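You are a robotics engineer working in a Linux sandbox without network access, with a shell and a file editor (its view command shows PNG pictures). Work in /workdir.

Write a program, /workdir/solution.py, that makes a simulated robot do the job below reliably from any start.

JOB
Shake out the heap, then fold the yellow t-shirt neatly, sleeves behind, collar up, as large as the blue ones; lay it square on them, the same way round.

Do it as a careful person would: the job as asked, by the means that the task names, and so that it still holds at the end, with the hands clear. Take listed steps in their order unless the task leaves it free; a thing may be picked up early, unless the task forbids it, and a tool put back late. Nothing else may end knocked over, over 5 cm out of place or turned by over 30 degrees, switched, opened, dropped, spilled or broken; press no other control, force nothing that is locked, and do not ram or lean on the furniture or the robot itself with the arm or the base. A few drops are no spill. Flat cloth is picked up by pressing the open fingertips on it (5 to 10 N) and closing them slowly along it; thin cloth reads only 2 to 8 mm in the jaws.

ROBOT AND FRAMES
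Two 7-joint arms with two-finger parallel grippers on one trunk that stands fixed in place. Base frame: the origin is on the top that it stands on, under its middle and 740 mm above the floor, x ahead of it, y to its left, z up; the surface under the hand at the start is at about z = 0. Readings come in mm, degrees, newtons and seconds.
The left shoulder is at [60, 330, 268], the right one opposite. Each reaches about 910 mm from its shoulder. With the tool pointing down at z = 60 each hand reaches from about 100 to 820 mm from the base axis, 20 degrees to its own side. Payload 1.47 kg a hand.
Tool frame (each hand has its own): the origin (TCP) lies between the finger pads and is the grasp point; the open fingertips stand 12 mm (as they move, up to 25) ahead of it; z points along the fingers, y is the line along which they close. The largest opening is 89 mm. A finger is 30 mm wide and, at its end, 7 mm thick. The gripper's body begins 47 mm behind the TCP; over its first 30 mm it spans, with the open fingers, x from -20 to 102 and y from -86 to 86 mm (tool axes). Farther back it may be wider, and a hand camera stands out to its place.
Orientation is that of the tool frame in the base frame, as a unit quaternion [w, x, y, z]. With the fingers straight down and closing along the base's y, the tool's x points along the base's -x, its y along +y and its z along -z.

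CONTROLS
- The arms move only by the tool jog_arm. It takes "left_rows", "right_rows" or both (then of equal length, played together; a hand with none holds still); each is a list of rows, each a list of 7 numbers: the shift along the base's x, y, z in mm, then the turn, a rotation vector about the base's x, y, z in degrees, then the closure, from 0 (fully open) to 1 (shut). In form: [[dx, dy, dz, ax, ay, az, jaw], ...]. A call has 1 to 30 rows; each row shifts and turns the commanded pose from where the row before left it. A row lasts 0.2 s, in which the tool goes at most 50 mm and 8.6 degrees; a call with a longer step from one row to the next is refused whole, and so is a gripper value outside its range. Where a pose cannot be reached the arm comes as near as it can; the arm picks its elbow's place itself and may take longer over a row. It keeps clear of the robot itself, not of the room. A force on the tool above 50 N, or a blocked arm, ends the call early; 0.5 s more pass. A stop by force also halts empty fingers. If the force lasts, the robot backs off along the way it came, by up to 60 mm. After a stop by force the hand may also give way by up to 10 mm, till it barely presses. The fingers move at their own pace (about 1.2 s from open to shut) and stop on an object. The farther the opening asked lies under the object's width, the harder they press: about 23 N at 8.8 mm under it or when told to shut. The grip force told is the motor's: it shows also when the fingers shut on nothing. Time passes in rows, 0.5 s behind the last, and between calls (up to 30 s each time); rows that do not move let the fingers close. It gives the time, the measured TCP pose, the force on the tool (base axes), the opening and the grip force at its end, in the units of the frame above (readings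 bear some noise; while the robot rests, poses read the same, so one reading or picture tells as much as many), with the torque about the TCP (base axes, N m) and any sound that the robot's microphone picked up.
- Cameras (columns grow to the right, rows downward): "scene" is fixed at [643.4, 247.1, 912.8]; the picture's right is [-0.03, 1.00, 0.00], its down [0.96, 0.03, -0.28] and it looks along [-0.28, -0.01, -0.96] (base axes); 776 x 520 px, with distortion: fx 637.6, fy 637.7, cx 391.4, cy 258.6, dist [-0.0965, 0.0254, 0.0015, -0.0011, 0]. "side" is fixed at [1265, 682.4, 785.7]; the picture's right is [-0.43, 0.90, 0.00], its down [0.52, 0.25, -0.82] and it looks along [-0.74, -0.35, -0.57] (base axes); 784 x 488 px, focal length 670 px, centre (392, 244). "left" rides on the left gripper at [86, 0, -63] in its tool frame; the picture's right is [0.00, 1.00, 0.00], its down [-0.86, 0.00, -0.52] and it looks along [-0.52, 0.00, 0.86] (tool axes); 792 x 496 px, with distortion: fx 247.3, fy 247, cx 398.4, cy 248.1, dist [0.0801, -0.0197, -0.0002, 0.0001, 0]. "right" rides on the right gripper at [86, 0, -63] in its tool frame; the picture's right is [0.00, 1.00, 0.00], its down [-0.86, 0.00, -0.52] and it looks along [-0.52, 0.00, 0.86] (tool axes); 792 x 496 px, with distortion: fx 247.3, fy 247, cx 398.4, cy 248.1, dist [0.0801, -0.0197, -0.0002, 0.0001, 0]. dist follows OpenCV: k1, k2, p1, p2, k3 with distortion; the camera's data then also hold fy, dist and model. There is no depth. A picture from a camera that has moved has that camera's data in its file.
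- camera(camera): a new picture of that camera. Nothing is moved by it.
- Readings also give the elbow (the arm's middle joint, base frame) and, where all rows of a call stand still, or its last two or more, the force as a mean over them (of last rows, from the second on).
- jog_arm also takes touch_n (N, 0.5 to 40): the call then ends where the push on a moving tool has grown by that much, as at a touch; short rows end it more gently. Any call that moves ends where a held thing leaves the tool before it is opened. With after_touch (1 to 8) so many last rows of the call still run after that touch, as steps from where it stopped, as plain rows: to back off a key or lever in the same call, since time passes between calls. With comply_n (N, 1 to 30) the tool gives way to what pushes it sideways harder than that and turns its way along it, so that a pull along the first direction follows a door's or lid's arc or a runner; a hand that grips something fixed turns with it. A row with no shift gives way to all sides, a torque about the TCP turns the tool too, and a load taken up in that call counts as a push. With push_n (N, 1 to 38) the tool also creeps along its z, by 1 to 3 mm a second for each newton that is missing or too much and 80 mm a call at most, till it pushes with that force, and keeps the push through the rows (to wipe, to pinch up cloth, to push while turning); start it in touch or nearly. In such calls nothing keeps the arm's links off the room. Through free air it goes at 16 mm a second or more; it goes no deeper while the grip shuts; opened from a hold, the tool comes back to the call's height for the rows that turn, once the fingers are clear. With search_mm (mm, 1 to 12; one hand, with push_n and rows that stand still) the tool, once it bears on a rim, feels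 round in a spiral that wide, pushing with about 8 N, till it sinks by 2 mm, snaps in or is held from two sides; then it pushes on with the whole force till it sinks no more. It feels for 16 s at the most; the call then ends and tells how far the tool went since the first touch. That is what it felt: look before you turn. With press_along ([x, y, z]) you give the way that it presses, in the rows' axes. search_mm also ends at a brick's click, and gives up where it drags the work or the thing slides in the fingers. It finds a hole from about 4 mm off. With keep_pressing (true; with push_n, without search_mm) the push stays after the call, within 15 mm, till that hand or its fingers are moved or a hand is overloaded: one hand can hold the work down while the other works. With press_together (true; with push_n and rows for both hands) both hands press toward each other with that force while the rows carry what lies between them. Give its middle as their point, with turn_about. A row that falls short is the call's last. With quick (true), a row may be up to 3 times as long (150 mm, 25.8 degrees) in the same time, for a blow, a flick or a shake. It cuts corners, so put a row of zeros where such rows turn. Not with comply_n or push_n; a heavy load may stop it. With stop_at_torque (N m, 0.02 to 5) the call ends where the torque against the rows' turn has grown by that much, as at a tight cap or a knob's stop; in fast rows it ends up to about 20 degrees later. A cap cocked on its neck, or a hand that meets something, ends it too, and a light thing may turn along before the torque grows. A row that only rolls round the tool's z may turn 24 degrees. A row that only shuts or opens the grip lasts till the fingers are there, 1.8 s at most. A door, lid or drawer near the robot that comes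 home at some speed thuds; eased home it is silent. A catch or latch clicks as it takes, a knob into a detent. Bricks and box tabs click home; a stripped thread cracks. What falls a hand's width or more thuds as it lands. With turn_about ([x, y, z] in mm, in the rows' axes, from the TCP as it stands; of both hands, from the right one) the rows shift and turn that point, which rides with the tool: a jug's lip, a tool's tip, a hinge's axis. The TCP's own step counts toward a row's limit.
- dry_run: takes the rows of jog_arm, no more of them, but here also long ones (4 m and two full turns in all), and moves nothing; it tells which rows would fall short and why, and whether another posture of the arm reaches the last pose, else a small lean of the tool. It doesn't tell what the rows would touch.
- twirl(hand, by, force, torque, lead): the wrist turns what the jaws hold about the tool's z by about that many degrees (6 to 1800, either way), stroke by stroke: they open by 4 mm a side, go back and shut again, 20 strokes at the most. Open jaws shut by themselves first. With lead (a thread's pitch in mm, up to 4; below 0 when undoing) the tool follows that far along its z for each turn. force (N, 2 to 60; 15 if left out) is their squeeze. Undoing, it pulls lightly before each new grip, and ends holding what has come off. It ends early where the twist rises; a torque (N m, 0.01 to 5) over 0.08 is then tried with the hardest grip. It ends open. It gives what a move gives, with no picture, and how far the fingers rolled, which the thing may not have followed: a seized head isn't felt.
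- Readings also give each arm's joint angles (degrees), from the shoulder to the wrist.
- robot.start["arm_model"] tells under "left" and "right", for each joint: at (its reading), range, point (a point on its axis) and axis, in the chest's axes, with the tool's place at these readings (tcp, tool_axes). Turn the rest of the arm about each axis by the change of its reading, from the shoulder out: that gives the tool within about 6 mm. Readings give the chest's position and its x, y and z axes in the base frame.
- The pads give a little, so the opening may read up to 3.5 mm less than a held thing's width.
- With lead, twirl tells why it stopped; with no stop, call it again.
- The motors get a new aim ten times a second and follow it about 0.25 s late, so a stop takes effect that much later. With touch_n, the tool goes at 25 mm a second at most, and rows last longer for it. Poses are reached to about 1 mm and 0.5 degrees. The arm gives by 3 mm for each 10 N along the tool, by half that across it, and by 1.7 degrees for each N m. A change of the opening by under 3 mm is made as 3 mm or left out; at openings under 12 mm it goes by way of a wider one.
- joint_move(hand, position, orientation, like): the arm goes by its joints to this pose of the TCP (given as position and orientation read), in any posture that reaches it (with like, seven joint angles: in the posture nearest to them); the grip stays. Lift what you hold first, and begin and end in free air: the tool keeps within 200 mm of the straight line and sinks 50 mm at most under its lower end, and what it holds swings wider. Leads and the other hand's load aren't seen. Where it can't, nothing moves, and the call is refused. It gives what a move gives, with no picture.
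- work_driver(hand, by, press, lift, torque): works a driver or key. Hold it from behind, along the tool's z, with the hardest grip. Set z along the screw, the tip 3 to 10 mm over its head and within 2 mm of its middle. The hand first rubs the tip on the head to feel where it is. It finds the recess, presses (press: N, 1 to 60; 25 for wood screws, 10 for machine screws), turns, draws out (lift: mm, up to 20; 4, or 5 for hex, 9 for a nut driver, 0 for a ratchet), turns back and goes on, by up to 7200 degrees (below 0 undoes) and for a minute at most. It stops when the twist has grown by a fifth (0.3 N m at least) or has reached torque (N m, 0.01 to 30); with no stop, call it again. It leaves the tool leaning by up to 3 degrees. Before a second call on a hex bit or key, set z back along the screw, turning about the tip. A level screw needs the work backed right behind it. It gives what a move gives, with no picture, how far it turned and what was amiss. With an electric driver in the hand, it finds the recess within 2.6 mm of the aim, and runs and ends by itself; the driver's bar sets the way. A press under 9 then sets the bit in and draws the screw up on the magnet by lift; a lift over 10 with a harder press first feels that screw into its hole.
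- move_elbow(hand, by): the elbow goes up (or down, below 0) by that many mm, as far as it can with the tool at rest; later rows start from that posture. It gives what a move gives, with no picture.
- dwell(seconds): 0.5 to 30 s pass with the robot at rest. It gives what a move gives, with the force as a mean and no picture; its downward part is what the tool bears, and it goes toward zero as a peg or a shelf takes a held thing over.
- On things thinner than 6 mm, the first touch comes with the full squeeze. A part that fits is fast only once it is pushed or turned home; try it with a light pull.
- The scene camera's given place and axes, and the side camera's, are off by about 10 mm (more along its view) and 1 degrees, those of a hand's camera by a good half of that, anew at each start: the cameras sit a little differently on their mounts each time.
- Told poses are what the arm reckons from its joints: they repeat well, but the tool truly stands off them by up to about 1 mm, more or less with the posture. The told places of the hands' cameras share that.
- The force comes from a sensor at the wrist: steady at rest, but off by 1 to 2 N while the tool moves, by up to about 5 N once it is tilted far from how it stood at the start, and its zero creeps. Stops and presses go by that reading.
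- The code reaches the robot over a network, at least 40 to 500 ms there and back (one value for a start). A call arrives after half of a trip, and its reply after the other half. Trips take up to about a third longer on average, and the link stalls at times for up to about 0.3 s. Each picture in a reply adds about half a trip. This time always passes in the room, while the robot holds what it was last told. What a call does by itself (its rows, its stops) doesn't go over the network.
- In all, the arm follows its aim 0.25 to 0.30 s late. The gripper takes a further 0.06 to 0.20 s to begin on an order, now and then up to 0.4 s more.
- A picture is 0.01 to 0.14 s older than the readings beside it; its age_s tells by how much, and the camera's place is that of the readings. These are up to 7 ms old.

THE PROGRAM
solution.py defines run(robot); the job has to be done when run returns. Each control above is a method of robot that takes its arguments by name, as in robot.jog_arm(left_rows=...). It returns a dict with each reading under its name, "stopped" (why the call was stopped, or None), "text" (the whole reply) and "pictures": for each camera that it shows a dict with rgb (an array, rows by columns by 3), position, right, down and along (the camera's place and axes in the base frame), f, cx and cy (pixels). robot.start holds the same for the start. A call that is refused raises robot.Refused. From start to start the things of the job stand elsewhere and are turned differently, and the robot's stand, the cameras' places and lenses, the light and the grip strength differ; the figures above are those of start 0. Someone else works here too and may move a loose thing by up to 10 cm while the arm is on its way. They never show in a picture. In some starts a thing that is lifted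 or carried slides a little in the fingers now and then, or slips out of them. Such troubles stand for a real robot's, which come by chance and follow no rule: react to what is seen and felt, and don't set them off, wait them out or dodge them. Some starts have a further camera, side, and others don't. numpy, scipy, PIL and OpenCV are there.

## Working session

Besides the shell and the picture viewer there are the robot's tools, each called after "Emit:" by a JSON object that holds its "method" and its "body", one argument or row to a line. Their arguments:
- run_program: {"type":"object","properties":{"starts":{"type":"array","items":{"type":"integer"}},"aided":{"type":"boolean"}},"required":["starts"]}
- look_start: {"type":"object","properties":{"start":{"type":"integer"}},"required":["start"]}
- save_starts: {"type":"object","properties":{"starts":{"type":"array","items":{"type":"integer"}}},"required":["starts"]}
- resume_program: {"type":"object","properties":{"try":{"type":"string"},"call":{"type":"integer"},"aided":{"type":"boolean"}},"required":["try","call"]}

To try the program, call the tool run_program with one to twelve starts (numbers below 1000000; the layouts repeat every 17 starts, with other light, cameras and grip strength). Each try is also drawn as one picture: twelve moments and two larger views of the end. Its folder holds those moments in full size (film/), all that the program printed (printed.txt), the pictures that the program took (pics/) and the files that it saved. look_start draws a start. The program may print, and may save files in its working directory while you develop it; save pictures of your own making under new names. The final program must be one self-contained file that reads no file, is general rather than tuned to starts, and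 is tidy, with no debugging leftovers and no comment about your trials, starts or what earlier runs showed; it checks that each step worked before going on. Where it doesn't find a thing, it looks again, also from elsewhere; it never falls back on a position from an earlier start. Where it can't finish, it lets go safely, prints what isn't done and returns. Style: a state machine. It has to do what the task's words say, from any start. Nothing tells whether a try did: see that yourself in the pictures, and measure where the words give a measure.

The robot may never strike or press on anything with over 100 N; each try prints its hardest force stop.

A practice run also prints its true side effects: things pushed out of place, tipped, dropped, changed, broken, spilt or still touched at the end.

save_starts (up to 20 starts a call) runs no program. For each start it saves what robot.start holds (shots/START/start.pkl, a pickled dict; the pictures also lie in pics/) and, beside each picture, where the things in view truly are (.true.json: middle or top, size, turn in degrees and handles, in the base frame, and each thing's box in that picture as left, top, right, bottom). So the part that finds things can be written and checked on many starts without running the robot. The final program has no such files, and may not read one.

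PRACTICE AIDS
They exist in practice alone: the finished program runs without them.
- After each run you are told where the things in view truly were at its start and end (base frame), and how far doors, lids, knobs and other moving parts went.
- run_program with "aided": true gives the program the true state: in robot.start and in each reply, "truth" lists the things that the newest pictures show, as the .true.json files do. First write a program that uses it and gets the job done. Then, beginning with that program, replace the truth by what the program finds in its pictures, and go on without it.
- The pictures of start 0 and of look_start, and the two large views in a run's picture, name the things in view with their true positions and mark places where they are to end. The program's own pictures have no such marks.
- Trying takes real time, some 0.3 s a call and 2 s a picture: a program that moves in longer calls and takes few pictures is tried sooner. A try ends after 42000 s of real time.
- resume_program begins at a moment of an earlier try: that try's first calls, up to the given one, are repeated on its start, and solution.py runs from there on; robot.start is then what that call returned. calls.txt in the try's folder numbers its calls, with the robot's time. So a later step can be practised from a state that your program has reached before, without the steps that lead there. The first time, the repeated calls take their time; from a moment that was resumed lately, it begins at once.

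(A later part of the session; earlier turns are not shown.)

View /tmp/m.jpg

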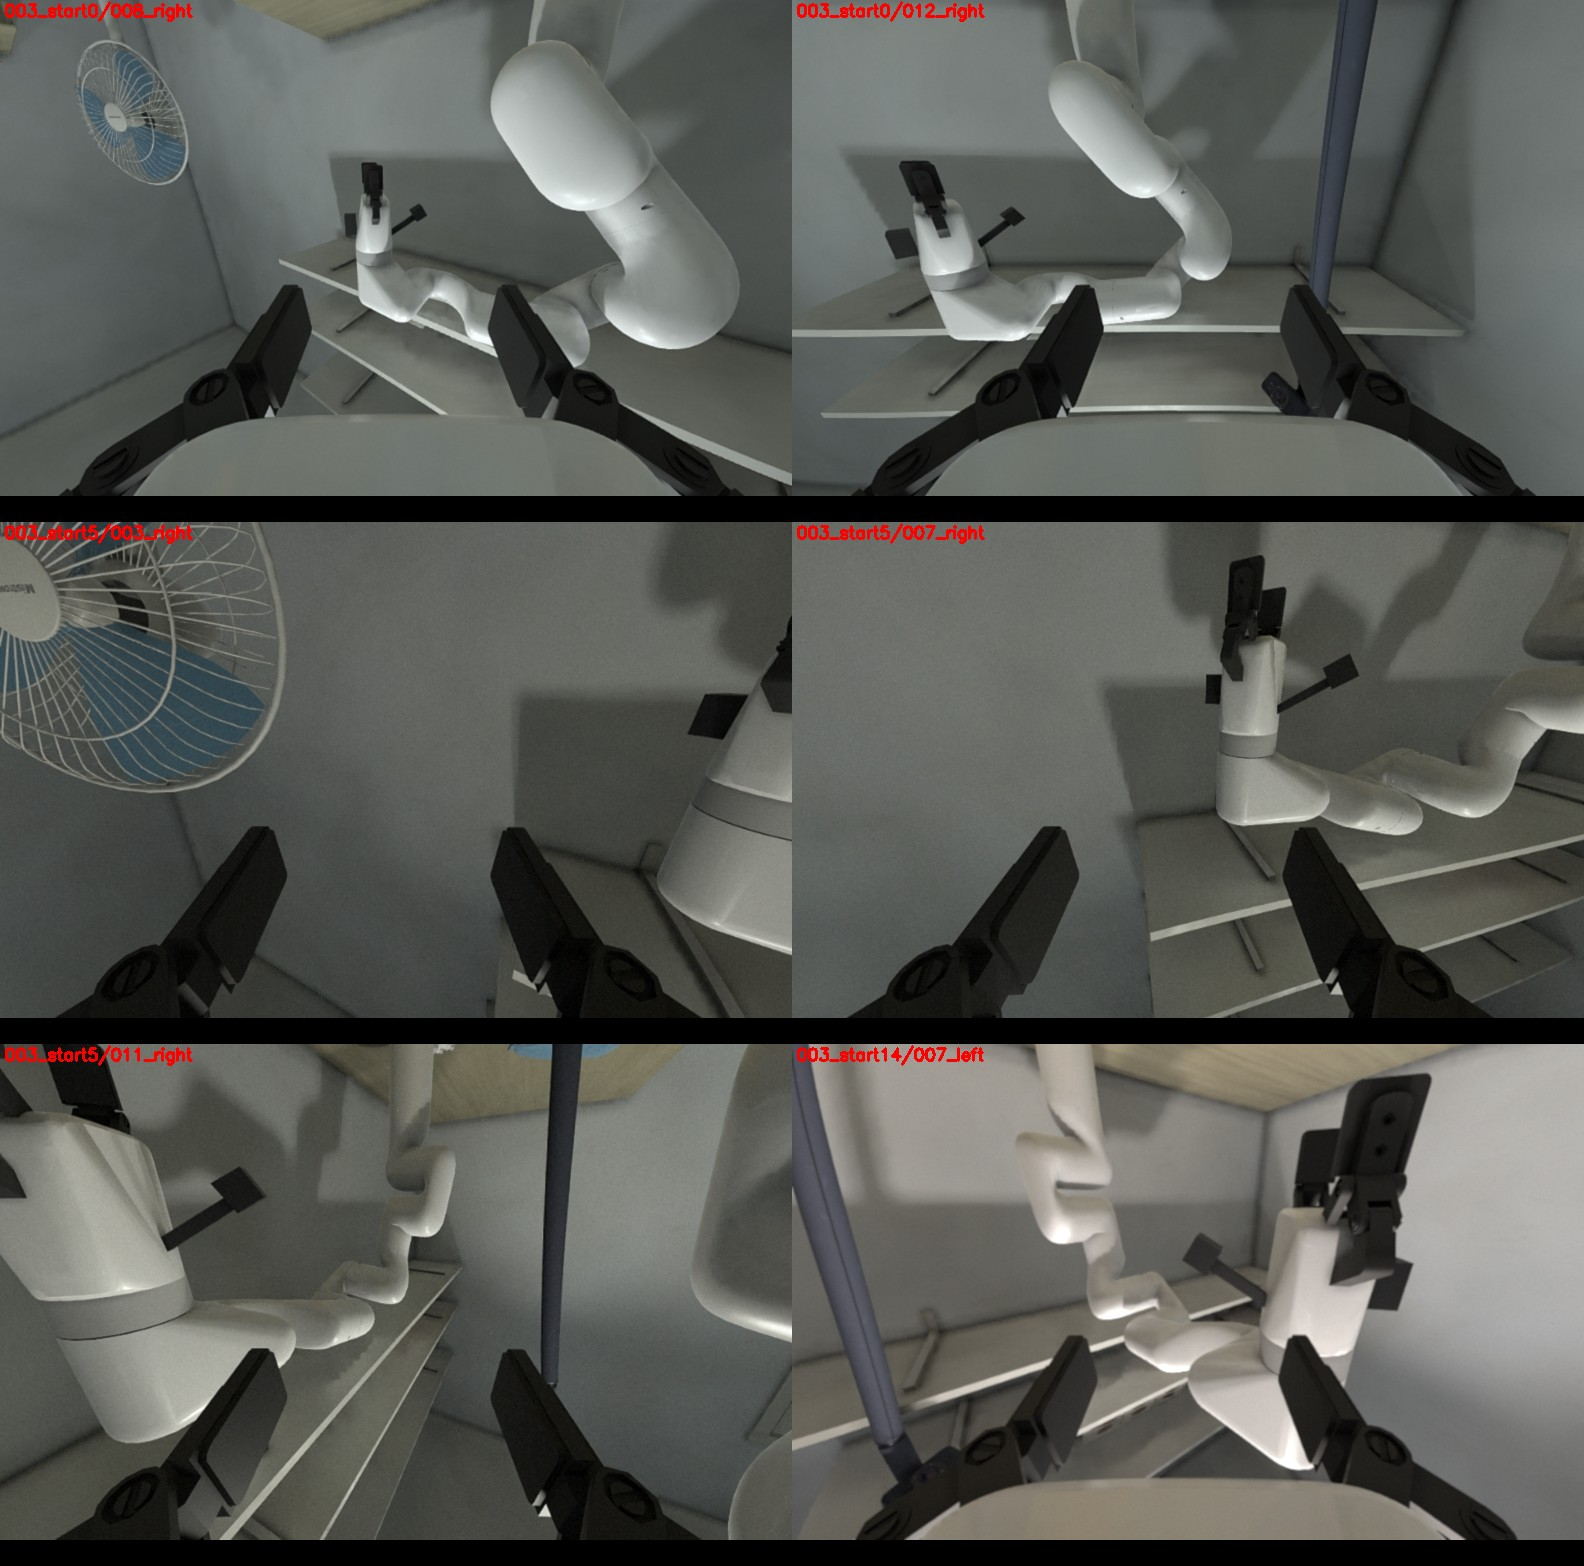

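```bash
cd /workdir; cat > /tmp/t.py <<'E'
import sys; sys.path.insert(0,'/workdir/dev')
from core import *
np.set_printoptions(precision=0,suppress=True,linewidth=150)
L=lambda s,n: loadcam(f'runs/003_start{s}/pics/{n}.png')
c=L(0,'012_right'); c8=L(0,'008_right')
def tf(P,a): # table axes: u along, v
    return np.stack([P@dirv(a),P@dirv(a+90),P[...,2]],-1)
print('start0 (u toward free end, v toward wall)')
print(tf(c.ground([[0,331],[672,330],[580,265],[250,267],[100,314],[548,312],[505,262],[505,245]],680),45))
print(tf(c8.ground([[279,259],[335,237],[332,268]],680),45))
l=loadcam('shots/0/pics/000_left.png'); print('table corners',tf(l.ground([[743,208],[401,388],[672,0]]),45))
s=loadcam('shots/0/pics/000_side.png'); print('table corners',tf(s.ground([[180,123],[470,88]]),45))
print('start5'); c=L(5,'007_right'); c3=L(5,'003_right'); c11=L(5,'011_right')
print(tf(c.ground([[359,412],[350,298],[791,312],[480,355],[435,303]],680),-45))
print(tf(c3.ground([[503,306],[648,345],[648,322],[735,490]],680),-45))
print(tf(c11.ground([[460,222],[222,490]],680),-45))
print('tri front corner',tf(triang([c,c3],[[359,414],[499,440]]),-45))
s=loadcam('shots/5/pics/000_scene.png'); print('table',tf(s.ground([[83,355],[455,0],[250,519]]),-45))
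print('fan',tf(np.array([780,-616,250.]),-45), tf(triang([c3,loadcam('shots/5/pics/000_left.png')],[[10,70],[770,290]]),-45))
# pole
for k,(cam,uv) in enumerate([(L(0,'012_right'),[[562,0],[528,305]]),(c11,[[567,0],[549,338]])]):
    d=cam.rays(uv); 
    for r in d:
        t=-cam.pos[1]/r[1]; print('pole',cam.pos+t*r)
s=loadcam('shots/13/pics/000_scene.png')
for z in (900,950,1000): print(z,s.ground([[392,385],[527,385],[527,460],[392,460],[465,490]],z))
s2=loadcam('shots/3/pics/000_side.png'); s3=loadcam('shots/3/pics/000_scene.png')
for uv in [[45,105],[95,68],[215,140],[180,195],[140,215],[268,385]]:
    r=s2.rays([uv])[0]; print('head',uv,s2.pos+r*(-s2.pos[1]/r[1]))
E
python3 /tmp/t.py; python3 dev/mont.py 2 792 shots/5/pics/000_left.png shots/5/pics/000_right.png shots/3/pics/000_side.png runs/003_start0/pics/010_side.png
```

```text
start0 (u toward free end, v toward wall)
[[ 946.  154.  680.]
 [-426.  157.  680.]
 [-458.  475.  680.]
 [ 619.  453.  680.]
 [ 808.  211.  680.]
 [-211.  211.  680.]
 [-227.  495.  680.]
 [-294.  663.  680.]]
[[1021.  156.  680.]
 [1049.  430.  680.]
 [ 816.  211.  680.]]
table corners [[1013.  445.    0.]
 [1002. -364.    0.]
 [ 639.  447.    0.]]
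table corners [[-432. -394.    0.]
 [-396.  470.    0.]]
start5
[[ 526.  240.  680.]
 [ 515.  547.  680.]
 [-440.  237.  680.]
 [ 298.  289.  680.]
 [ 311.  466.  680.]]
[[554. 581. 680.]
 [288. 563. 680.]
 [258. 658. 680.]
 [292. 300. 680.]]
[[-867.  255.  680.]
 [ 383.  252.  680.]]
tri front corner [ 517.  485. 1015.]
table [[ 505. -293.    0.]
 [-426. -304.    0.]
 [ 486.   91.    0.]]
fan [987. 116. 250.] [398. -48. 384.]
pole [ -1.   0. 208.]
pole [-123.    0.  579.]
pole [-11.   0. 157.]
pole [-155.    0.  725.]
900 [[ -85.   43.  900.]
 [-112.  -38.  900.]
 [-155.  -22.  900.]
 [-129.   57.  900.]
 [-159.   20.  900.]]
950 [[ -90.   45.  950.]
 [-114.  -27.  950.]
 [-151.  -12.  950.]
 [-129.   57.  950.]
 [-155.   25.  950.]]
1000 [[ -96.   47. 1000.]
 [-116.  -15. 1000.]
 [-148.   -2. 1000.]
 [-129.   57. 1000.]
 [-152.   30. 1000.]]
head [45, 105] [-181.    0.  896.]
head [95, 68] [-110.    0.  865.]
head [215, 140] [ 76.   0. 607.]
head [180, 195] [-61.   0. 673.]
head [140, 215] [-141.    0.  744.]
head [268, 385] [-20.   0. 142.]
```

View /tmp/m.jpg

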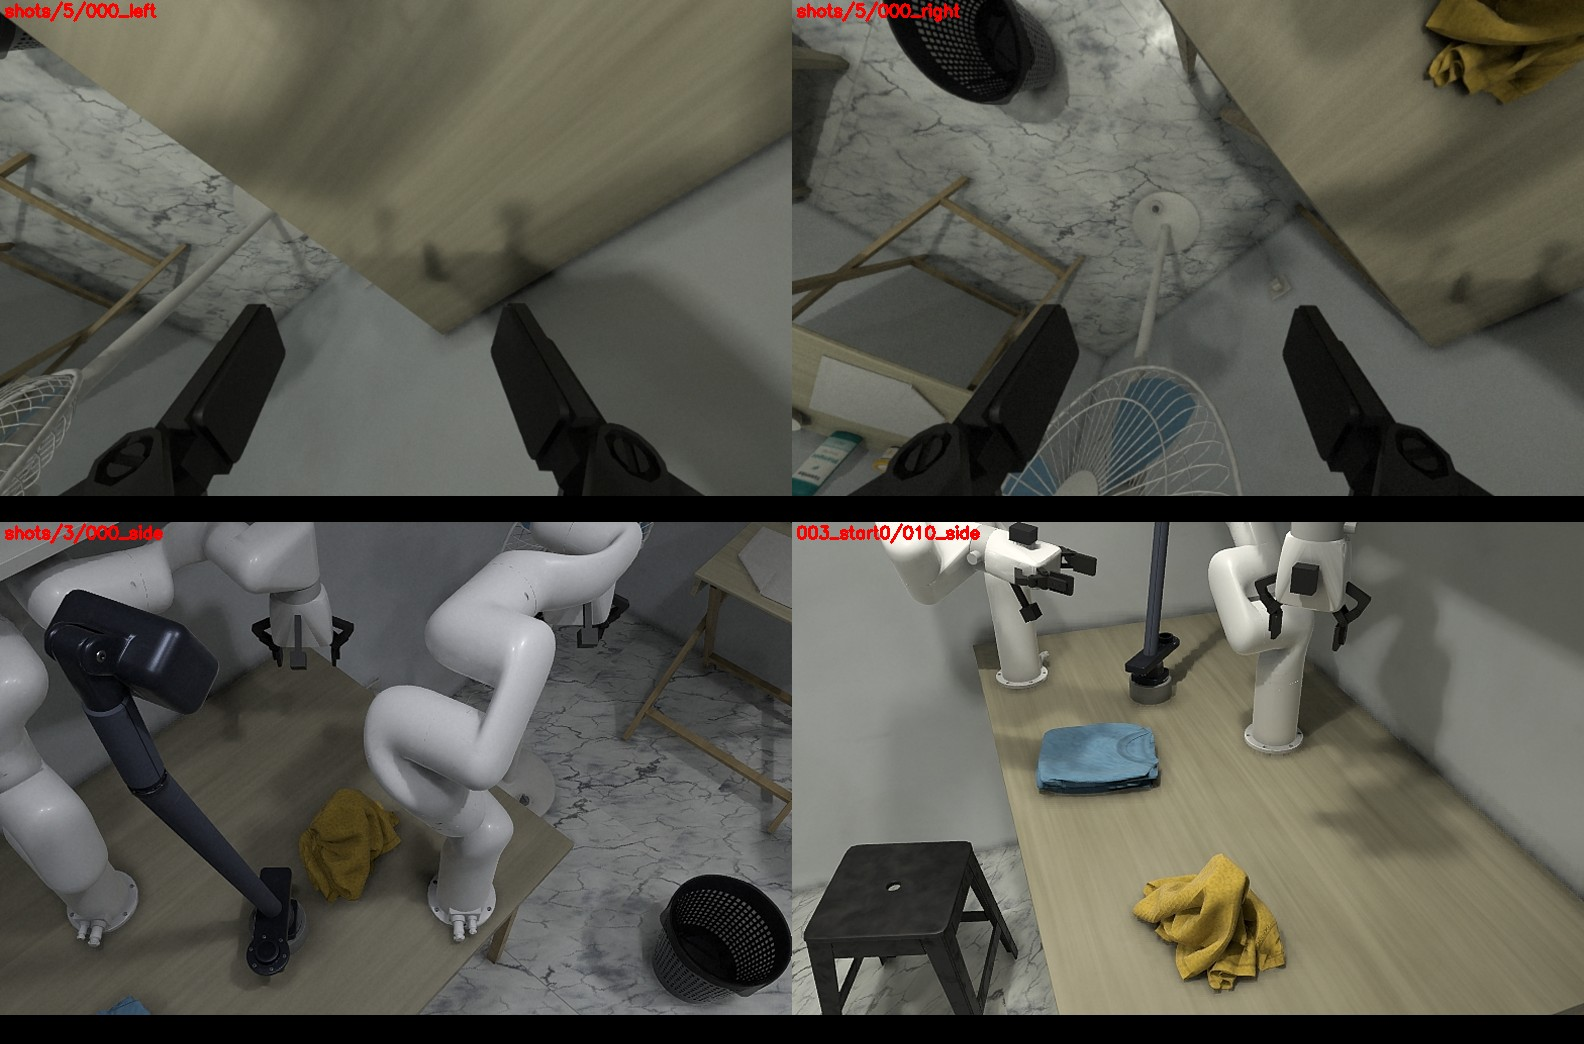

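Emit:
{"method": "save_starts", "body": {
  "starts": [17,18,19,20,21,22,23,24,25,26,27,28,29,30,31,32,33]
}}

```text
shots/17: start.pkl, pics/000_scene.true.json, pics/000_right.true.json, pics/000_left.true.json, pics/000_side.true.json
shots/18: start.pkl, pics/000_scene.true.json, pics/000_right.true.json, pics/000_left.true.json, pics/000_side.true.json
shots/19: start.pkl, pics/000_scene.true.json, pics/000_right.true.json, pics/000_left.true.json, pics/000_side.true.json
shots/20: start.pkl, pics/000_scene.true.json, pics/000_right.true.json, pics/000_left.true.json, pics/000_side.true.json
shots/21: start.pkl, pics/000_scene.true.json, pics/000_right.true.json, pics/000_left.true.json, pics/000_side.true.json
shots/22: start.pkl, pics/000_scene.true.json, pics/000_right.true.json, pics/000_left.true.json, pics/000_side.true.json
shots/23: start.pkl, pics/000_scene.true.json, pics/000_right.true.json, pics/000_left.true.json, pics/000_side.true.json
shots/24: start.pkl, pics/000_scene.true.json, pics/000_right.true.json, pics/000_left.true.json, pics/000_side.true.json
shots/25: start.pkl, pics/000_scene.true.json, pics/000_right.true.json, pics/000_left.true.json, pics/000_side.true.json
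shots/26: start.pkl, pics/000_scene.true.json, pics/000_right.true.json, pics/000_left.true.json, pics/000_side.true.json
shots/27: start.pkl, pics/000_scene.true.json, pics/000_right.true.json, pics/000_left.true.json, pics/000_side.true.json
shots/28: start.pkl, pics/000_scene.true.json, pics/000_right.true.json, pics/000_left.true.json, pics/000_side.true.json
shots/29: start.pkl, pics/000_scene.true.json, pics/000_right.true.json, pics/000_left.true.json, pics/000_side.true.json
shots/30: start.pkl, pics/000_scene.true.json, pics/000_right.true.json, pics/000_left.true.json, pics/000_side.true.json
shots/31: start.pkl, pics/000_scene.true.json, pics/000_right.true.json, pics/000_left.true.json, pics/000_side.true.json
shots/32: start.pkl, pics/000_scene.true.json, pics/000_right.true.json, pics/000_left.true.json, pics/000_side.true.json
shots/33: start.pkl, pics/000_scene.true.json, pics/000_right.true.json, pics/000_left.true.json, pics/000_side.true.json
```

```bash
cd /workdir; cat > /tmp/t.py <<'E'
import sys; sys.path.insert(0,'/workdir/dev')
from core import *
import json
np.set_printoptions(precision=1,suppress=True,linewidth=150)
for i in range(17,34):
    s=pickle.load(open(f'shots/{i}/start.pkl','rb')); s0=pickle.load(open(f'shots/{i-17}/start.pkl','rb'))
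    t=json.load(open(f'shots/{i}/pics/000_scene.true.json'))['things']; t0=json.load(open(f'shots/{i-17}/pics/000_scene.true.json'))['things']
    print(i,list(s['pictures']),s['left_position'],s0['left_position'],s['pictures']['scene']['position'],s0['pictures']['scene']['position'],t[0]['centre'],t0[0]['centre'])
# how the controller resolves redundancy
def recs(f):
    with open(f,'rb') as fh:
        while True:
            try: yield pickle.load(fh)
            except EOFError: return
for st in (0,5,14,15,2,9,6):
    s=pickle.load(open(f'shots/{st}/start.pkl','rb')); arm={h:Arm(s['arm_model'][h],np.array(s['chest position'])) for h in HANDS}; prev=s
    for name,k,r in recs(f'runs/003_start{st}/log.pkl'):
        if name=='jog_arm':
            for h in HANDS:
                if h+'_rows' in k and len(k[h+'_rows'])>3 and 'push_n' not in k:
                    q=np.radians(prev[h+'_joint angles'])[None]; p=np.array(prev[h+'_position']); R=qmat(prev[h+'_orientation'])
                    for row in k[h+'_rows']:
                        for _ in range(2):
                            p=p+np.array(row[:3])/2; R=Rot.from_rotvec(np.radians(row[3:6])/2).as_matrix()@R; q,e=arm[h].ik(q,p,R,3)
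                    print(st,h,len(k[h+'_rows']),'dt %.1f'%(r['time']-prev['time']),np.array(r[h+'_joint angles']),np.degrees(q[0])-r[h+'_joint angles'])
        if 'left_position' in r: prev=r
E
python3 /tmp/t.py
```

```text
17 ['scene', 'right', 'left', 'side'] [350.9, 501.5, 335.5] [312.2, 442.6, 361.8] [606.9 116.7 900.8] [643.4 247.1 912.8] [609.0, 422.0, 35.0] [609.0, 422.0, 35.0]
18 ['scene', 'right', 'left', 'side'] [372.8, 544.6, 287.9] [322.1, 453.5, 375.7] [282.4 269.6 912.9] [556.6 246.6 918.2] [520.0, 458.0, 35.0] [520.0, 458.0, 35.0]
19 ['scene', 'right', 'left', 'side'] [459.8, -52.4, 245.5] [456.0, -78.4, 280.3] [ 154.5 -115.6 1006.8] [ 276.2 -326.4  942.8] [259.0, -173.0, 35.0] [259.0, -173.0, 35.0]
20 ['scene', 'right', 'left', 'side'] [462.6, -6.3, 301.7] [387.5, -54.9, 301.9] [  -7.2  -62.1 1037.5] [  89.1  106.2 1000.8] [177.0, -116.0, 35.0] [177.0, -116.0, 35.0]
21 ['scene', 'right', 'left', 'side'] [454.6, -86.6, 353.7] [455.8, -80.0, 245.5] [  2.8 109.2 924.1] [  61.9  108.3 1001.2] [175.0, -155.0, 35.0] [175.0, -155.0, 35.0]
22 ['scene', 'right', 'left', 'side'] [462.9, -7.5, 303.7] [457.7, -70.6, 245.9] [ 155.3  140.8 1011.6] [ 279.1  -58.1 1036.8] [188.0, -155.0, 35.0] [188.0, -155.0, 35.0]
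23 ['scene', 'right', 'left', 'side'] [496.5, -30.9, 275.8] [454.8, -88.5, 346.9] [ 519.2 -287.1 1013.4] [  72.2 -194.9  936.1] [258.0, -156.0, 35.0] [257.0, -156.0, 35.0]
24 ['scene', 'right', 'left', 'side'] [392.1, -2.7, 357.4] [489.5, -14.8, 304.6] [ 290.3 -236.1 1022.6] [  76.4 -245.6  973.6] [210.0, -126.0, 34.0] [210.0, -126.0, 34.0]
25 ['scene', 'right', 'left', 'side'] [419.8, 441.4, 361.7] [326.1, 422.8, 375.7] [702.  201.9 860.3] [596.4 196.9 921.8] [604.0, 390.0, 35.0] [604.0, 390.0, 35.0]
26 ['scene', 'right', 'left', 'side'] [388.6, -45.2, 276.9] [461.1, -34.0, 245.5] [  54.5 -113.7  883.2] [ 367.3 -369.8  969.9] [276.0, -337.0, 35.0] [276.0, -337.0, 35.0]
27 ['scene', 'right', 'left', 'side'] [392.0, -11.8, 357.4] [456.2, -81.0, 290.1] [ 260.9 -220.   974.5] [ 372.6 -176.9 1005.2] [275.0, -181.0, 35.0] [275.0, -181.0, 35.0]
28 ['scene', 'right', 'left', 'side'] [306.3, 347.3, 371.6] [330.0, 505.2, 336.4] [470.  372.5 895.1] [573.5 314.6 878.2] [491.0, 388.0, 35.0] [491.0, 388.0, 35.0]
29 ['scene', 'right', 'left', 'side'] [458.7, -60.4, 245.6] [390.4, -33.5, 280.1] [ -44.5  -47.9 1017. ] [ 70.7 109.3 983.2] [196.0, -155.0, 35.0] [196.0, -155.0, 35.0]
30 ['scene', 'right', 'left', 'side'] [456.0, -79.9, 273.0] [494.3, -22.4, 286.5] [ 286.6 -180.8 1048.5] [-128.9   57.7 1307.1] [185.0, -138.0, 35.0] [185.0, -138.0, 35.0]
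31 ['scene', 'right', 'left', 'side'] [386.7, 442.2, 309.4] [331.9, 423.3, 375.9] [ -25.1   -0.6 1015.6] [   3.5  -77.6 1026.5] [164.0, 51.0, 35.0] [164.0, 51.0, 35.0]
32 ['scene', 'right', 'left', 'side'] [494.3, 202.4, 352.3] [423.1, 187.6, 323.2] [ 225.5  115.6 1028.5] [ 350.9   89.7 1024.7] [197.0, -35.0, 35.0] [197.0, -35.0, 35.0]
33 ['scene', 'right', 'left', 'side'] [391.9, -12.1, 370.6] [463.5, -6.3, 245.3] [ 151.9 -163.6  995.4] [-58.7  65.1 944.9] [178.0, -157.0, 35.0] [178.0, -157.0, 35.0]
0 right 4 dt 1.6 [  33.7   -4.3   -3.1   96.9   -0.1   87.4 -149.5] [ 0.7  0.2 -0.6 -0.3 -0.2  0.1  0.2]
0 right 13 dt 3.5 [  86.9  -59.   -73.1  153.   -64.4  -10.3 -176.5] [-0.1 -0.7 -0.2  0.  -0.9  0.6  1.5]
0 right 6 dt 4.9 [ 129.3  -32.3  -95.   120.7 -114.2  -47.6 -119.3] [  8.8 -83.7  32.4  19.   36.8  95.5 -55.7]
0 right 5 dt 4.0 [ 138.1  -36.9 -101.   111.2 -136.3  -79.  -112.2] [ 0.2  0.8 -0.8  0.3  0.8 -0.5 -0.6]
5 right 11 dt 2.8 [-24.6 -47.8  -4.2 159.3  93.7  45.9  69.5] [ 0.2 -0.2 -0.1  0.2  0.1 -0.3  0. ]
5 right 5 dt 1.8 [-15.9 -35.5 -23.2 146.6  66.5  85.6  68.1] [-0.2  0.3  0.1 -0.1  0.2  0.2 -0.6]
5 right 7 dt 2.3 [  0.6 -19.2 -27.4 132.   50.5 121.3  52.9] [ 0.2 -0.  -0.1 -0.  -0.1 -0.   0.3]
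14 left 4 dt 1.5 [-50.  -35.4  37.2 115.4  20.4  93.9 163.1] [-0.3 -0.2  0.   0.   0.3 -0.  -0.2]
14 left 12 dt 3.1 [-16.2 -41.6  -0.9 153.3  88.3  65.1  70.5] [ 0.2 -0.3 -0.   0.1 -0.1 -0.6  0.3]
14 left 7 dt 2.9 [ -3.7 -17.7  -7.3 133.7  69.4 102.6  60. ] [-0.5  0.1  0.4  0.1  0.2  0.2 -0.1]
15 right 13 dt 3.4 [  79.4 -116.   -61.4  159.7  -74.    49.6 -175.5] [-3.1 -0.  -6.7  1.4  1.4 -5.5  0.5]
15 right 7 dt 2.3 [  79.8 -115.7  -61.1  159.5  -73.5   49.6 -175.7] [ 28.9  -0.3   9.2 -11.8  28.2  27.    0.7]
2 left 6 dt 2.0 [  40.2  -26.    -2.   138.3   -0.9   67.6 -141.2] [ 1.   0.2 -0.9 -0.3 -0.5  0.2  0.3]
2 right 5 dt 1.8 [ 19.8 -10.2   0.6 168.    1.   22.4 -23.9] [-0.3  0.9  0.2  0.5 -1.3 -1.8  1.1]
2 right 15 dt 3.8 [  2.2 -42.8  -7.  106.4  -1.4  71.3  -4.8] [ 0.6  0.4 -0.1 -0.7 -0.3  0.3  0.3]
2 right 6 dt 3.0 [  1.8 -43.1  -6.8 107.   -1.2  71.   -5.1] [ 0.4  0.2 -0.2 -0.5 -0.2  0.2  0.2]
9 left 5 dt 2.6 [  33.   -25.8    4.2  137.9    2.    67.9 -143.9] [ 0.4 -0.  -0.3  0.1 -0.3 -0.1  0.2]
9 right 5 dt 2.6 [-16.3  -8.9   0.6 167.7   0.4  21.2  36.6] [ 0.2  0.4 -0.   0.1 -0.2 -0.5  0.3]
9 right 14 dt 4.2 [  3.  -42.8  -7.2 106.2  -1.8  71.8  -4.4] [ 0.3  0.3 -0.  -0.5 -0.3 -0.2  0.2]
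9 right 6 dt 3.9 [  2.5 -43.   -7.  106.6  -1.4  71.5  -4.5] [ 0.5  0.1 -0.2 -0.4 -0.4  0.3  0.2]
6 left 6 dt 2.8 [  36.3  -25.8    1.5  137.9    0.5   67.8 -142.9] [ 0.7 -0.  -0.8  0.2 -0.1 -0.1  0. ]
6 right 5 dt 2.4 [ 22.6 -10.5   0.8 168.2   1.7  22.7 -17.4] [-0.4  0.9  0.4  0.6 -1.8 -1.9  1.7]
6 right 15 dt 4.5 [  5.2 -43.   -7.9 106.1  -3.8  71.7  -3.1] [ 1.1  0.2 -0.5 -0.4 -0.5  0.   0.5]
6 right 6 dt 4.0 [  5.6 -43.3  -8.2 106.6  -4.2  71.3  -3. ] [-0.4  0.3  0.2 -0.5  0.4  0.3 -0.2]
```

```bash
cd /workdir; cat > dev/table.py <<'E'
import sys; sys.path.insert(0,'/workdir/dev')
from core import *
from scipy.optimize import minimize
from scipy import ndimage as ndi
TABLE=(1430.,810.)
def chroma(rgb,s=1.5):
    f=cv2.GaussianBlur(rgb.astype('f4'),(0,0),s)+3; l=np.log(f)
    return (l[...,0]+l[...,1])/2-l[...,2],f.mean(2)
def wood_votes(cam):
    y,v=chroma(cam.rgb); ok=(v>35)&(y>-.35)&(y<.85)
    t,_=cv2.threshold(((y[ok]+.35)*200).astype('u1'),0,255,cv2.THRESH_OTSU); t=t/200-.35
    return np.where(ok,np.where(y>t,1,-1),0).astype('f4'),t
def find_table(cams,dbg=None):
    res=8; g=np.arange(-1400,1401,res); X,Y=np.meshgrid(g,g,indexing='ij'); P=np.stack([X,Y,0*X],-1)
    wood=np.zeros(X.shape,'f4'); other=wood.copy()
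    for c in cams:
        v,t=wood_votes(c); uv=c.project(P).astype('f4'); m=cv2.remap(v,uv,None,cv2.INTER_NEAREST)
        m*=np.linalg.norm(P-c.pos,axis=-1)<3*c.pos[2]
        wood+=m>0; other+=m<0
    score=np.where(wood>0,1,np.where(other>0,-.5,0)).astype('f4')
    best=(-1e9,)
    n=len(g); 
    for a in np.arange(0,180,1.5):
        M=cv2.getRotationMatrix2D((n//2,n//2),-a,1); r=cv2.warpAffine(score,M,(n,n))
        b=cv2.boxFilter(r,-1,(int(TABLE[1]/res),int(TABLE[0]/res)),normalize=False,borderType=cv2.BORDER_CONSTANT)
        i,j=np.unravel_index(b.argmax(),b.shape)
        if b[i,j]>best[0]: best=(b[i,j],a,g[i]*dirv(a)+g[j]*dirv(a+90))
    _,a,c=best
    if dbg is not None:
        im=cv2.cvtColor(((score+.5)*160).astype('u1'),cv2.COLOR_GRAY2BGR)
        k=np.array([c+i*TABLE[0]/2*dirv(a)+j*TABLE[1]/2*dirv(a+90) for i,j in((1,1),(1,-1),(-1,-1),(-1,1))])
        cv2.polylines(im,[((k[:,1::-1]+1400)/res).astype('i4')],True,(0,0,255),1); dbg.append(im[::-1,::-1].copy())
    return a,c
if __name__=='__main__':
    d=[]
    for i in range(34):
        s=pickle.load(open(f'shots/{i}/start.pkl','rb')); t=time.time()
        a,c=find_table([Cam(p) for k,p in s['pictures'].items() if k!='side'],d); cv2.putText(d[-1],str(i),(5,20),0,.7,(0,255,0),2)
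        print(i,a,c.round(),'%.1f'%(time.time()-t))
    d+=[d[0]*0]*2
    cv2.imwrite('/tmp/m.jpg',np.vstack([np.hstack(d[i:i+6]) for i in range(0,36,6)]))
E
python3 dev/table.py | paste - - 
```

```text
0 46.5 [214. 238.   0.] 0.1	1 46.5 [220. 255.   0.] 0.1
2 136.5 [ 30. 159.   0.] 0.1	3 135.0 [-28. 232.   0.] 0.1
4 135.0 [-11. 238.   0.] 0.1	5 138.0 [-50. 196.   0.] 0.1
6 135.0 [ 34. 170.   0.] 0.1	7 136.5 [ 36. 154.   0.] 0.1
8 172.5 [774. 487.  -0.] 0.1	9 133.5 [116. 110.   0.] 0.1
10 135.0 [ 34. 158.   0.] 0.1	11 72.0 [268. 308.   0.] 0.1
12 138.0 [-45. 213.   0.] 0.1	13 133.5 [-16. 249.   0.] 0.1
14 19.5 [549. 127.   0.] 0.1	15 43.5 [-214. -181.    0.] 0.1
16 135.0 [-23. 238.   0.] 0.1	17 154.5 [735. 314.  -0.] 0.1
18 136.5 [209. 673.   0.] 0.1	19 135.0 [ 40. 164.   0.] 0.1
20 0.0 [-56. -88.  -0.] 0.1	21 135.0 [-17. 221.   0.] 0.1
22 136.5 [-28. 214.   0.] 0.1	23 136.5 [ 24. 153.   0.] 0.1
24 135.0 [ 45. 170.   0.] 0.1	25 90.0 [640. 104.   0.] 0.1
26 135.0 [107.  85.  -0.] 0.1	27 135.0 [ 51. 175.   0.] 0.1
28 130.5 [690. 337.  -0.] 0.1	29 139.5 [-45. 206.   0.] 0.1
30 136.5 [-51. 214.   0.] 0.1	31 135.0 [ 294. -328.    0.] 0.1
32 45.0 [-204. -192.    0.] 0.1	33 136.5 [-40. 237.   0.] 0.1
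```

View /tmp/m.jpg

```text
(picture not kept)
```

```bash
cd /workdir; cat > dev/table.py <<'E'
import sys; sys.path.insert(0,'/workdir/dev')
from core import *
from scipy.optimize import minimize
from scipy import ndimage as ndi
TABLE=(1430.,810.)
def chroma(rgb,s=1.2):
    f=cv2.GaussianBlur(rgb.astype('f4'),(0,0),s)+3; l=np.log(f)
    return (l[...,0]+l[...,1])/2-l[...,2],l[...,0]-l[...,1],f.mean(2)
def grey_level(y,rg,v):
    """warmth of grey things in this picture: the colder of two peaks, grey and wood"""
    ok=(v>45)&(v<235)&(rg>-.2)
    h,e=np.histogram(y[ok],bins=120,range=(-.4,.8)); h=np.sqrt(ndi.gaussian_filter1d(h.astype(float),2.5)); c=(e[1:]+e[:-1])/2
    wood=ndi.maximum_filter1d(np.r_[h[27:],np.zeros(27)],11)
    s=(h+.05*h.max())*(wood+.25*h.max())*np.exp(-((c-.04)/.3)**2)
    return c[s.argmax()]
def find_table(cams,bases,dbg=None):
    res=6; g=np.arange(-1410,1411,res); X,Y=np.meshgrid(g,g,indexing='ij'); P=np.stack([X,Y,0*X],-1)
    wood=np.zeros(X.shape,'f4'); other=wood.copy(); rough=wood.copy(); seen=wood.copy()
    for c in cams:
        y,rg,v=chroma(c.rgb); y=y-grey_level(y,rg,v)
        vote=np.where((v>35)&(y>-.2)&(y<.8)&(rg>-.25),np.where(y>.135,1,-1),0).astype('f4')
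        l=np.log(c.rgb.mean(2,dtype='f4')+5); vein=np.abs(cv2.GaussianBlur(l,(0,0),1.5)-cv2.GaussianBlur(l,(0,0),4))
        vein=cv2.medianBlur(np.clip(vein*3000,0,255).astype('u1'),31).astype('f4')
        uv=c.project(P).astype('f4'); m=cv2.remap(vote,uv,None,cv2.INTER_NEAREST)
        m*=np.linalg.norm(P-c.pos,axis=-1)<3*c.pos[2]
        wood+=m>0; other+=m<0; rough+=(m<0)*cv2.remap(vein,uv,None,cv2.INTER_NEAREST)
    score=np.where(wood>0,1,np.where(other>0,-.6,0)).astype('f4')
    best=(-1e9,); n=len(g); U,V=X,Y
    for a in np.arange(0,180,1.):
        M=cv2.getRotationMatrix2D((n//2,n//2),-a,1); r=cv2.warpAffine(score,M,(n,n))
        b=cv2.boxFilter(r,-1,(int(TABLE[1]/res),int(TABLE[0]/res)),normalize=False,borderType=cv2.BORDER_CONSTANT)
        for p in bases: b[(np.abs(U-p@dirv(a))>TABLE[0]/2-30)|(np.abs(V-p@dirv(a+90))>TABLE[1]/2-30)]=-1e8
        i,j=np.unravel_index(b.argmax(),b.shape)
        if b[i,j]>best[0]: best=(b[i,j],a,g[i]*dirv(a)+g[j]*dirv(a+90))
    _,a,c=best
    u=(P-c)@dirv(a); v=(P-c)@dirv(a+90); tex=rough/np.maximum(other,1); ok=(other>0)&(wood==0)
    def floor(m): return (tex[m&ok]>25).sum()/(50+(m&ok).sum())
    ends=[floor((s*u>TABLE[0]/2+30)&(s*u<TABLE[0]/2+300)&(np.abs(v)<300)) for s in(1,-1)]
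    sides=[floor((s*v>TABLE[1]/2+30)&(s*v<TABLE[1]/2+300)&(np.abs(u)<TABLE[0]/2)) for s in(1,-1)]
    k=ends[0]-ends[1]+sides[1]-sides[0]
    if k<0: a-=180
    if dbg is not None:
        im=cv2.cvtColor(((score+.6)*150).astype('u1'),cv2.COLOR_GRAY2BGR); im[ok&(tex>25)]=(200,80,0)
        q=np.array([c+i*TABLE[0]/2*dirv(a)+j*TABLE[1]/2*dirv(a+90) for i,j in((1,1),(1,-1),(-1,-1),(-1,1))])
        q=((q[:,1::-1]+1410)/res).astype('i4')
        cv2.polylines(im,[q],True,(0,0,255),1); cv2.line(im,q[0],q[3],(0,255,0),2); dbg.append(cv2.resize(im[::-1,::-1],(300,300),interpolation=cv2.INTER_AREA))
    return a,c,k
BASES=np.array([[60,330,0],[60,-330,0.]])
if __name__=='__main__':
    d=[]
    for i in range(34):
        s=pickle.load(open(f'shots/{i}/start.pkl','rb')); t=time.time()
        a,c,k=find_table([Cam(p) for k,p in s['pictures'].items() if k!='side'],BASES,d); cv2.putText(d[-1],str(i),(5,20),0,.7,(0,255,0),2)
        print(i,a,'end %.0f wall %.0f'%(c@dirv(a)+TABLE[0]/2,c@dirv(a+90)+TABLE[1]/2),'k %.2f'%k)
    d+=[d[0]*0]*2
    cv2.imwrite('/tmp/m.jpg',np.vstack([np.hstack(d[i:i+6]) for i in range(0,36,6)]))
E
python3 dev/table.py | pr -2 -t -w 100 
```

```text
0 46.0 end 1021 wall 423 k 1.45			  17 46.0 end 1033 wall 429 k 1.34
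1 46.0 end 1045 wall 429 k 1.42			  18 46.0 end 1039 wall 417 k 1.48
2 -44.0 end 625 wall 537 k -0.89		  19 -45.0 end 625 wall 549 k -1.30
3 -46.0 end 523 wall 549 k -1.56		  20 -42.0 end 553 wall 537 k -1.00
4 -45.0 end 535 wall 567 k -1.67		  21 -46.0 end 535 wall 549 k -1.17
5 -43.0 end 541 wall 525 k -1.36		  22 -45.0 end 523 wall 537 k -1.49
6 -44.0 end 619 wall 549 k -1.18		  23 -44.0 end 619 wall 537 k -1.00
7 -44.0 end 625 wall 537 k -0.60		  24 -45.0 end 625 wall 555 k -1.05
8 46.0 end 1027 wall 429 k 1.23			  25 47.0 end 1033 wall 411 k 1.46
9 -46.0 end 715 wall 555 k -0.97		  26 -46.0 end 721 wall 555 k -0.85
10 -45.0 end 619 wall 543 k -1.20		  27 -45.0 end 619 wall 561 k -1.18
11 46.0 end 1045 wall 429 k 1.59		  28 44.0 end 1021 wall 447 k 1.54
12 -43.0 end 535 wall 537 k -1.57		  29 -42.0 end 535 wall 537 k -1.08
13 -46.0 end 523 wall 561 k -1.41		  30 -44.0 end 529 wall 519 k -1.26
14 135.0 end 295 wall 423 k 1.13		  31 135.0 end 283 wall 429 k 1.21
15 44.0 end 433 wall 423 k 1.45			  32 45.0 end 427 wall 411 k 1.28
16 -44.0 end 535 wall 549 k -1.14		  33 -44.0 end 523 wall 549 k -1.30
```

```bash
cd /workdir; cat > /tmp/t.py <<'E'
import sys; sys.path.insert(0,'/workdir/dev')
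from core import *
from mont import mont
# link index, point in upright pose relative to shoulder, radius
B=[(-1,0,0,-230,52),(-1,0,0,-150,48),(0,0,0,-70,48),(0,0,-10,0,50),
(1,0,62,0,50),(1,0,62,60,50),(1,0,40,120,52),(1,0,0,165,48),
(2,0,0,215,48),(2,52,-10,293,48),
(3,52,-65,293,45),(3,5,-60,335,45),(3,-25,-30,385,45),(3,-25,0,440,43),
(4,-25,0,490,42),(4,-25,45,565,38),(4,-25,58,635,42),
(5,-25,0,635,45),(5,-95,0,635,48),(5,-101,0,700,46)]
T=[(0,0,-130,50),(0,0,-85,48),(0,55,-50,32),(0,-55,-50,32),(86,0,-63,22),(-45,0,-90,22)]
def sph(a,q):
    R0,t0=a.chain(np.zeros(7)); R,t=a.chain(q); out=[]
    for l,x,y,z,r in B:
        p=a.pt[0]+[x,y,z]
        if l>=0: p=R[0,l]@(R0[0,l].T@(p-t0[0,l]))+t[0,l]
        out.append((p,r,l))
    p,Rt,_,_=a.fk(q)
    for x,y,z,r in T: out.append((p[0]+Rt[0]@[x,y,z],r,6))
    return out
def draw(c,arm,st):
    im=c.rgb[...,::-1].copy()
    for h in HANDS:
        for p,r,l in sph(arm[h],np.radians(st[h+'_joint angles'])):
            uv=c.project(p); d=(p-c.pos)@c.R[2]
            if d>100: cv2.circle(im,uv.astype(int),int(r*c.K[0,0]/d),[(0,0,255),(0,200,0),(255,0,0)][l%3],1)
    for z,x in ((40,0),(140,-10),(340,-57),(540,-103),(740,-150),(830,-110)):
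        p=np.array([x,0,z]);d=(p-c.pos)@c.R[2]
        if d>100: cv2.circle(im,c.project(p).astype(int),int((25 if 100<z<800 else 60)*c.K[0,0]/d),(0,255,255),1)
    return im
ims=[]
for i,cn in [(13,'scene'),(14,'scene'),(3,'side'),(13,'side'),(2,'side'),(5,'scene')]:
    s=pickle.load(open(f'shots/{i}/start.pkl','rb')); arm={h:Arm(s['arm_model'][h],np.array(s['chest position'])) for h in HANDS}
    ims.append(draw(Cam(s['pictures'][cn]),arm,s))
mont(ims,2,'/tmp/m.jpg',780)
E
python3 /tmp/t.py
```

```text
(no output)
```

View /tmp/m.jpg

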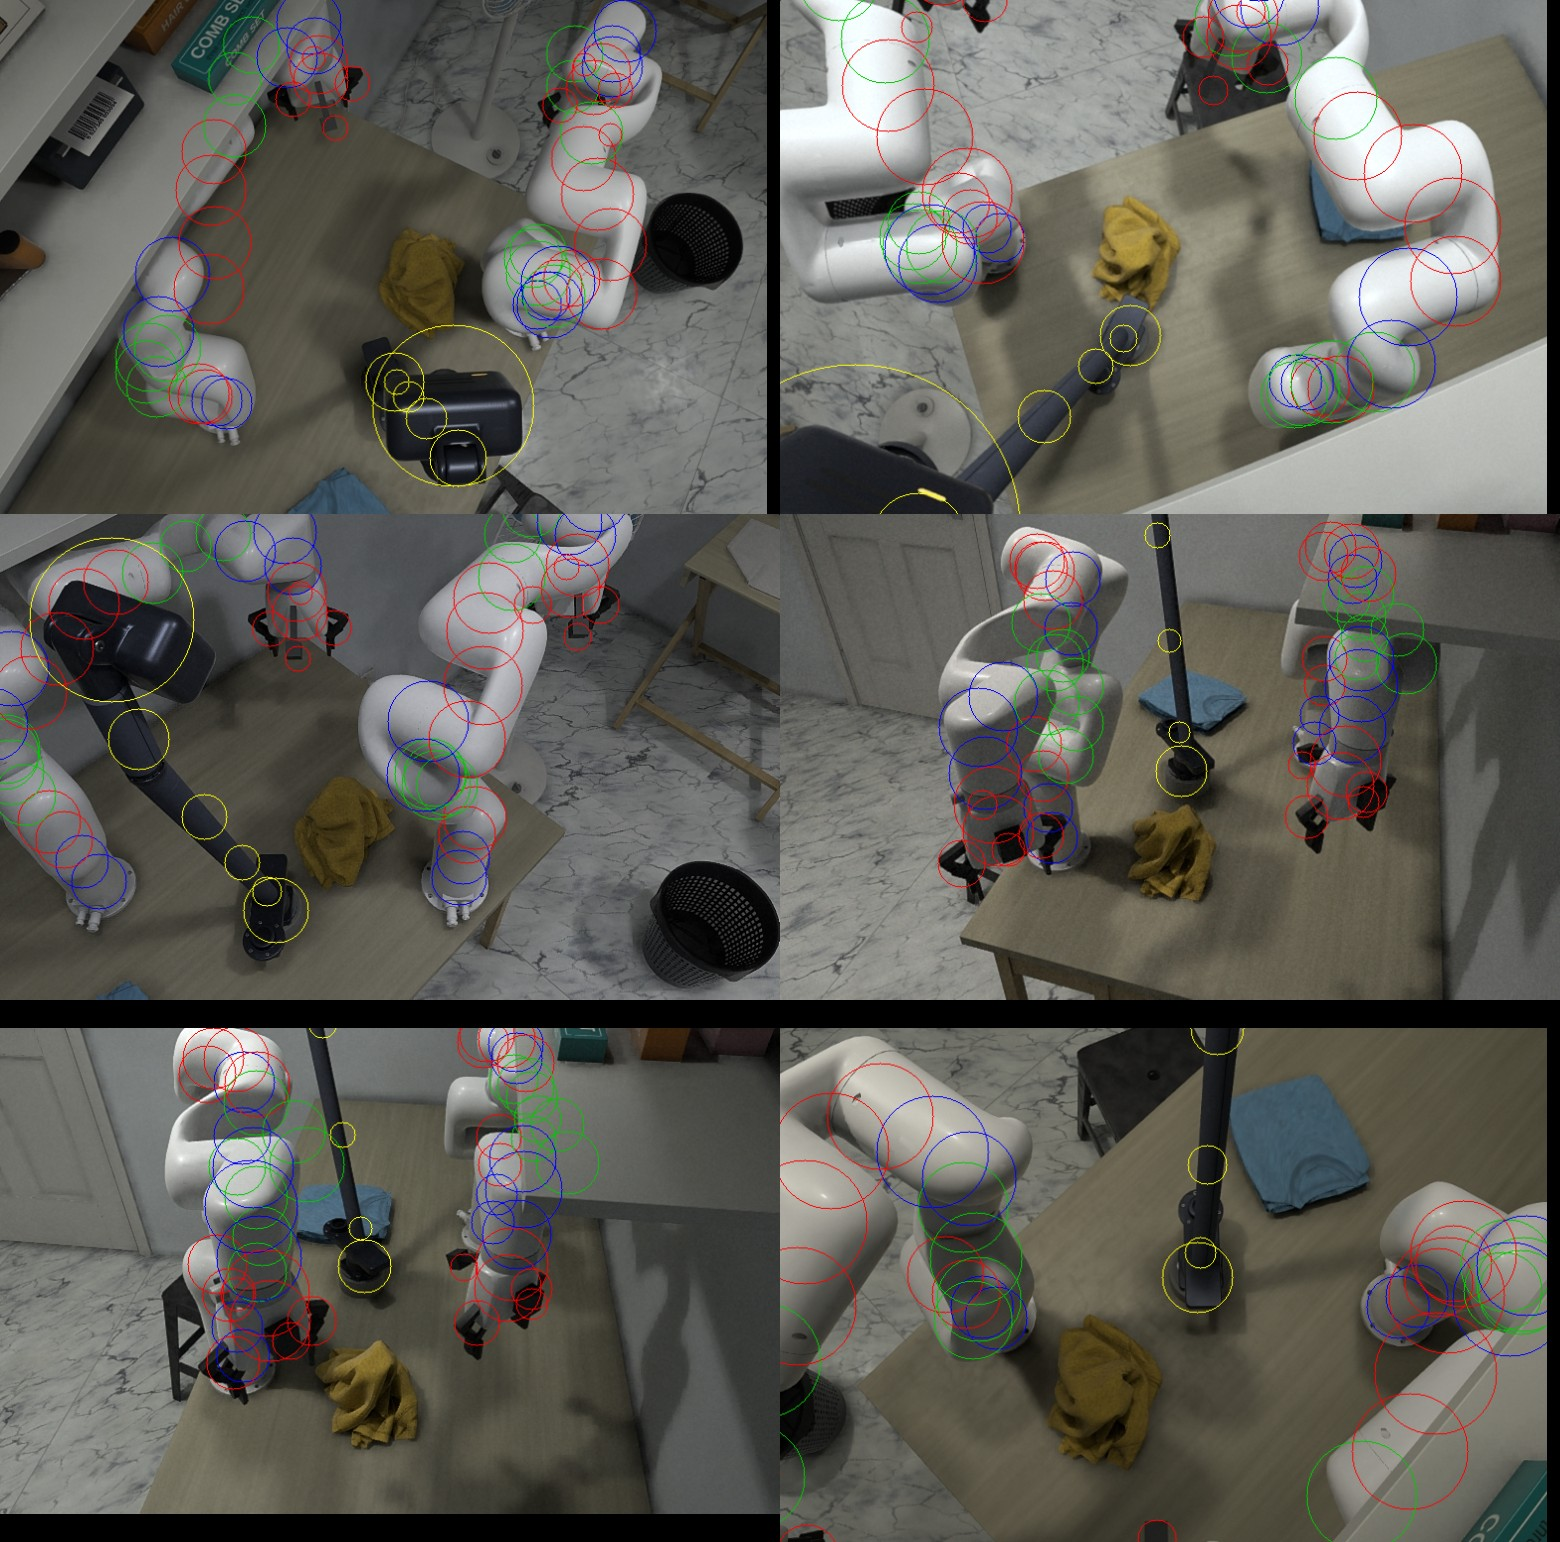

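```bash
cd /workdir; cat > /tmp/t.py <<'E'
import sys,glob; sys.path.insert(0,'/workdir/dev')
from core import *
from table import chroma,grey_level
data=[]
for i in range(34):
    s=pickle.load(open(f'shots/{i}/start.pkl','rb')); arm={h:Arm(s['arm_model'][h],np.array(s['chest position'])) for h in HANDS}
    for cn in('scene','side'):
        c=Cam(s['pictures'][cn]); y,rg,v=chroma(c.rgb); y=y-grey_level(y,rg,v)
        l=np.log(c.rgb.mean(2,dtype='f4')+5); vein=np.abs(cv2.GaussianBlur(l,(0,0),1.5)-cv2.GaussianBlur(l,(0,0),4))
        vein=cv2.medianBlur(np.clip(vein*3000,0,255).astype('u1'),21)
        free=((y>.2)|(y<-.25)|((vein>45)&(v<150)))&(v>40)
        data.append((c,free,arm,s)); c.rgb=None
out=[]
ys=np.arange(-140,141,7.);xs=np.arange(-180,141,7.)
for h in HANDS:
    row=[]
    for l,(z0,z1) in enumerate([(-130,80),(-70,220),(170,360),(220,500),(430,700),(560,760),(700,900)]):
        zs=np.arange(z0,z1,7.); G=np.stack(np.meshgrid(xs,ys,zs,indexing='ij'),-1); cnt=np.zeros(G.shape[:3]); n=cnt.copy()
        for c,free,arm,s in data:
            a=arm[h]; R0,t0=a.chain(np.zeros(7)); R,t=a.chain(np.radians(s[h+'_joint angles']))
            P=((G+a.pt[0]-t0[0,l])@R0[0,l])@R[0,l].T+t[0,l]; uv=c.project(P).round().astype(int)
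            ok=(uv[...,0]>=0)&(uv[...,1]>=0)&(uv[...,0]<free.shape[1])&(uv[...,1]<free.shape[0])
            cnt[ok]+=free[uv[ok][:,1],uv[ok][:,0]]; n+=ok
        f=np.exp(-cnt/2.5)*(n>3)
        a=np.zeros((45,len(xs)+len(ys)+2)); a[:len(zs),:len(xs)]=f.max(1).T; a[:len(zs),len(xs)+2:]=f.max(0).T
        im=cv2.cvtColor(cv2.resize((a[::-1]*255).astype('u1'),None,fx=4,fy=4,interpolation=0),cv2.COLOR_GRAY2BGR)
        for x in(-100,-50,0,50,100):
            cv2.line(im,(int((x+180)/7*4+2),0),(int((x+180)/7*4+2),180),(0,0,255 if x==0 else 110),1); X=int(((x+140)/7+len(xs)+2)*4+2); cv2.line(im,(X,0),(X,180),(0,0,255 if x==0 else 110),1)
        for z in range(-100,900,100):
            if z0<z<z1: Y=int(178-(z-z0)/7*4); cv2.line(im,(0,Y),(400,Y),(110,0,0),1); cv2.putText(im,str(z),(0,Y),0,.4,(0,255,0),1)
        row.append(im)
    out.append(np.vstack(row[::-1]))
cv2.imwrite('/tmp/m.png',np.hstack(out))
E
python3 /tmp/t.py
```

```text
(no output)
```

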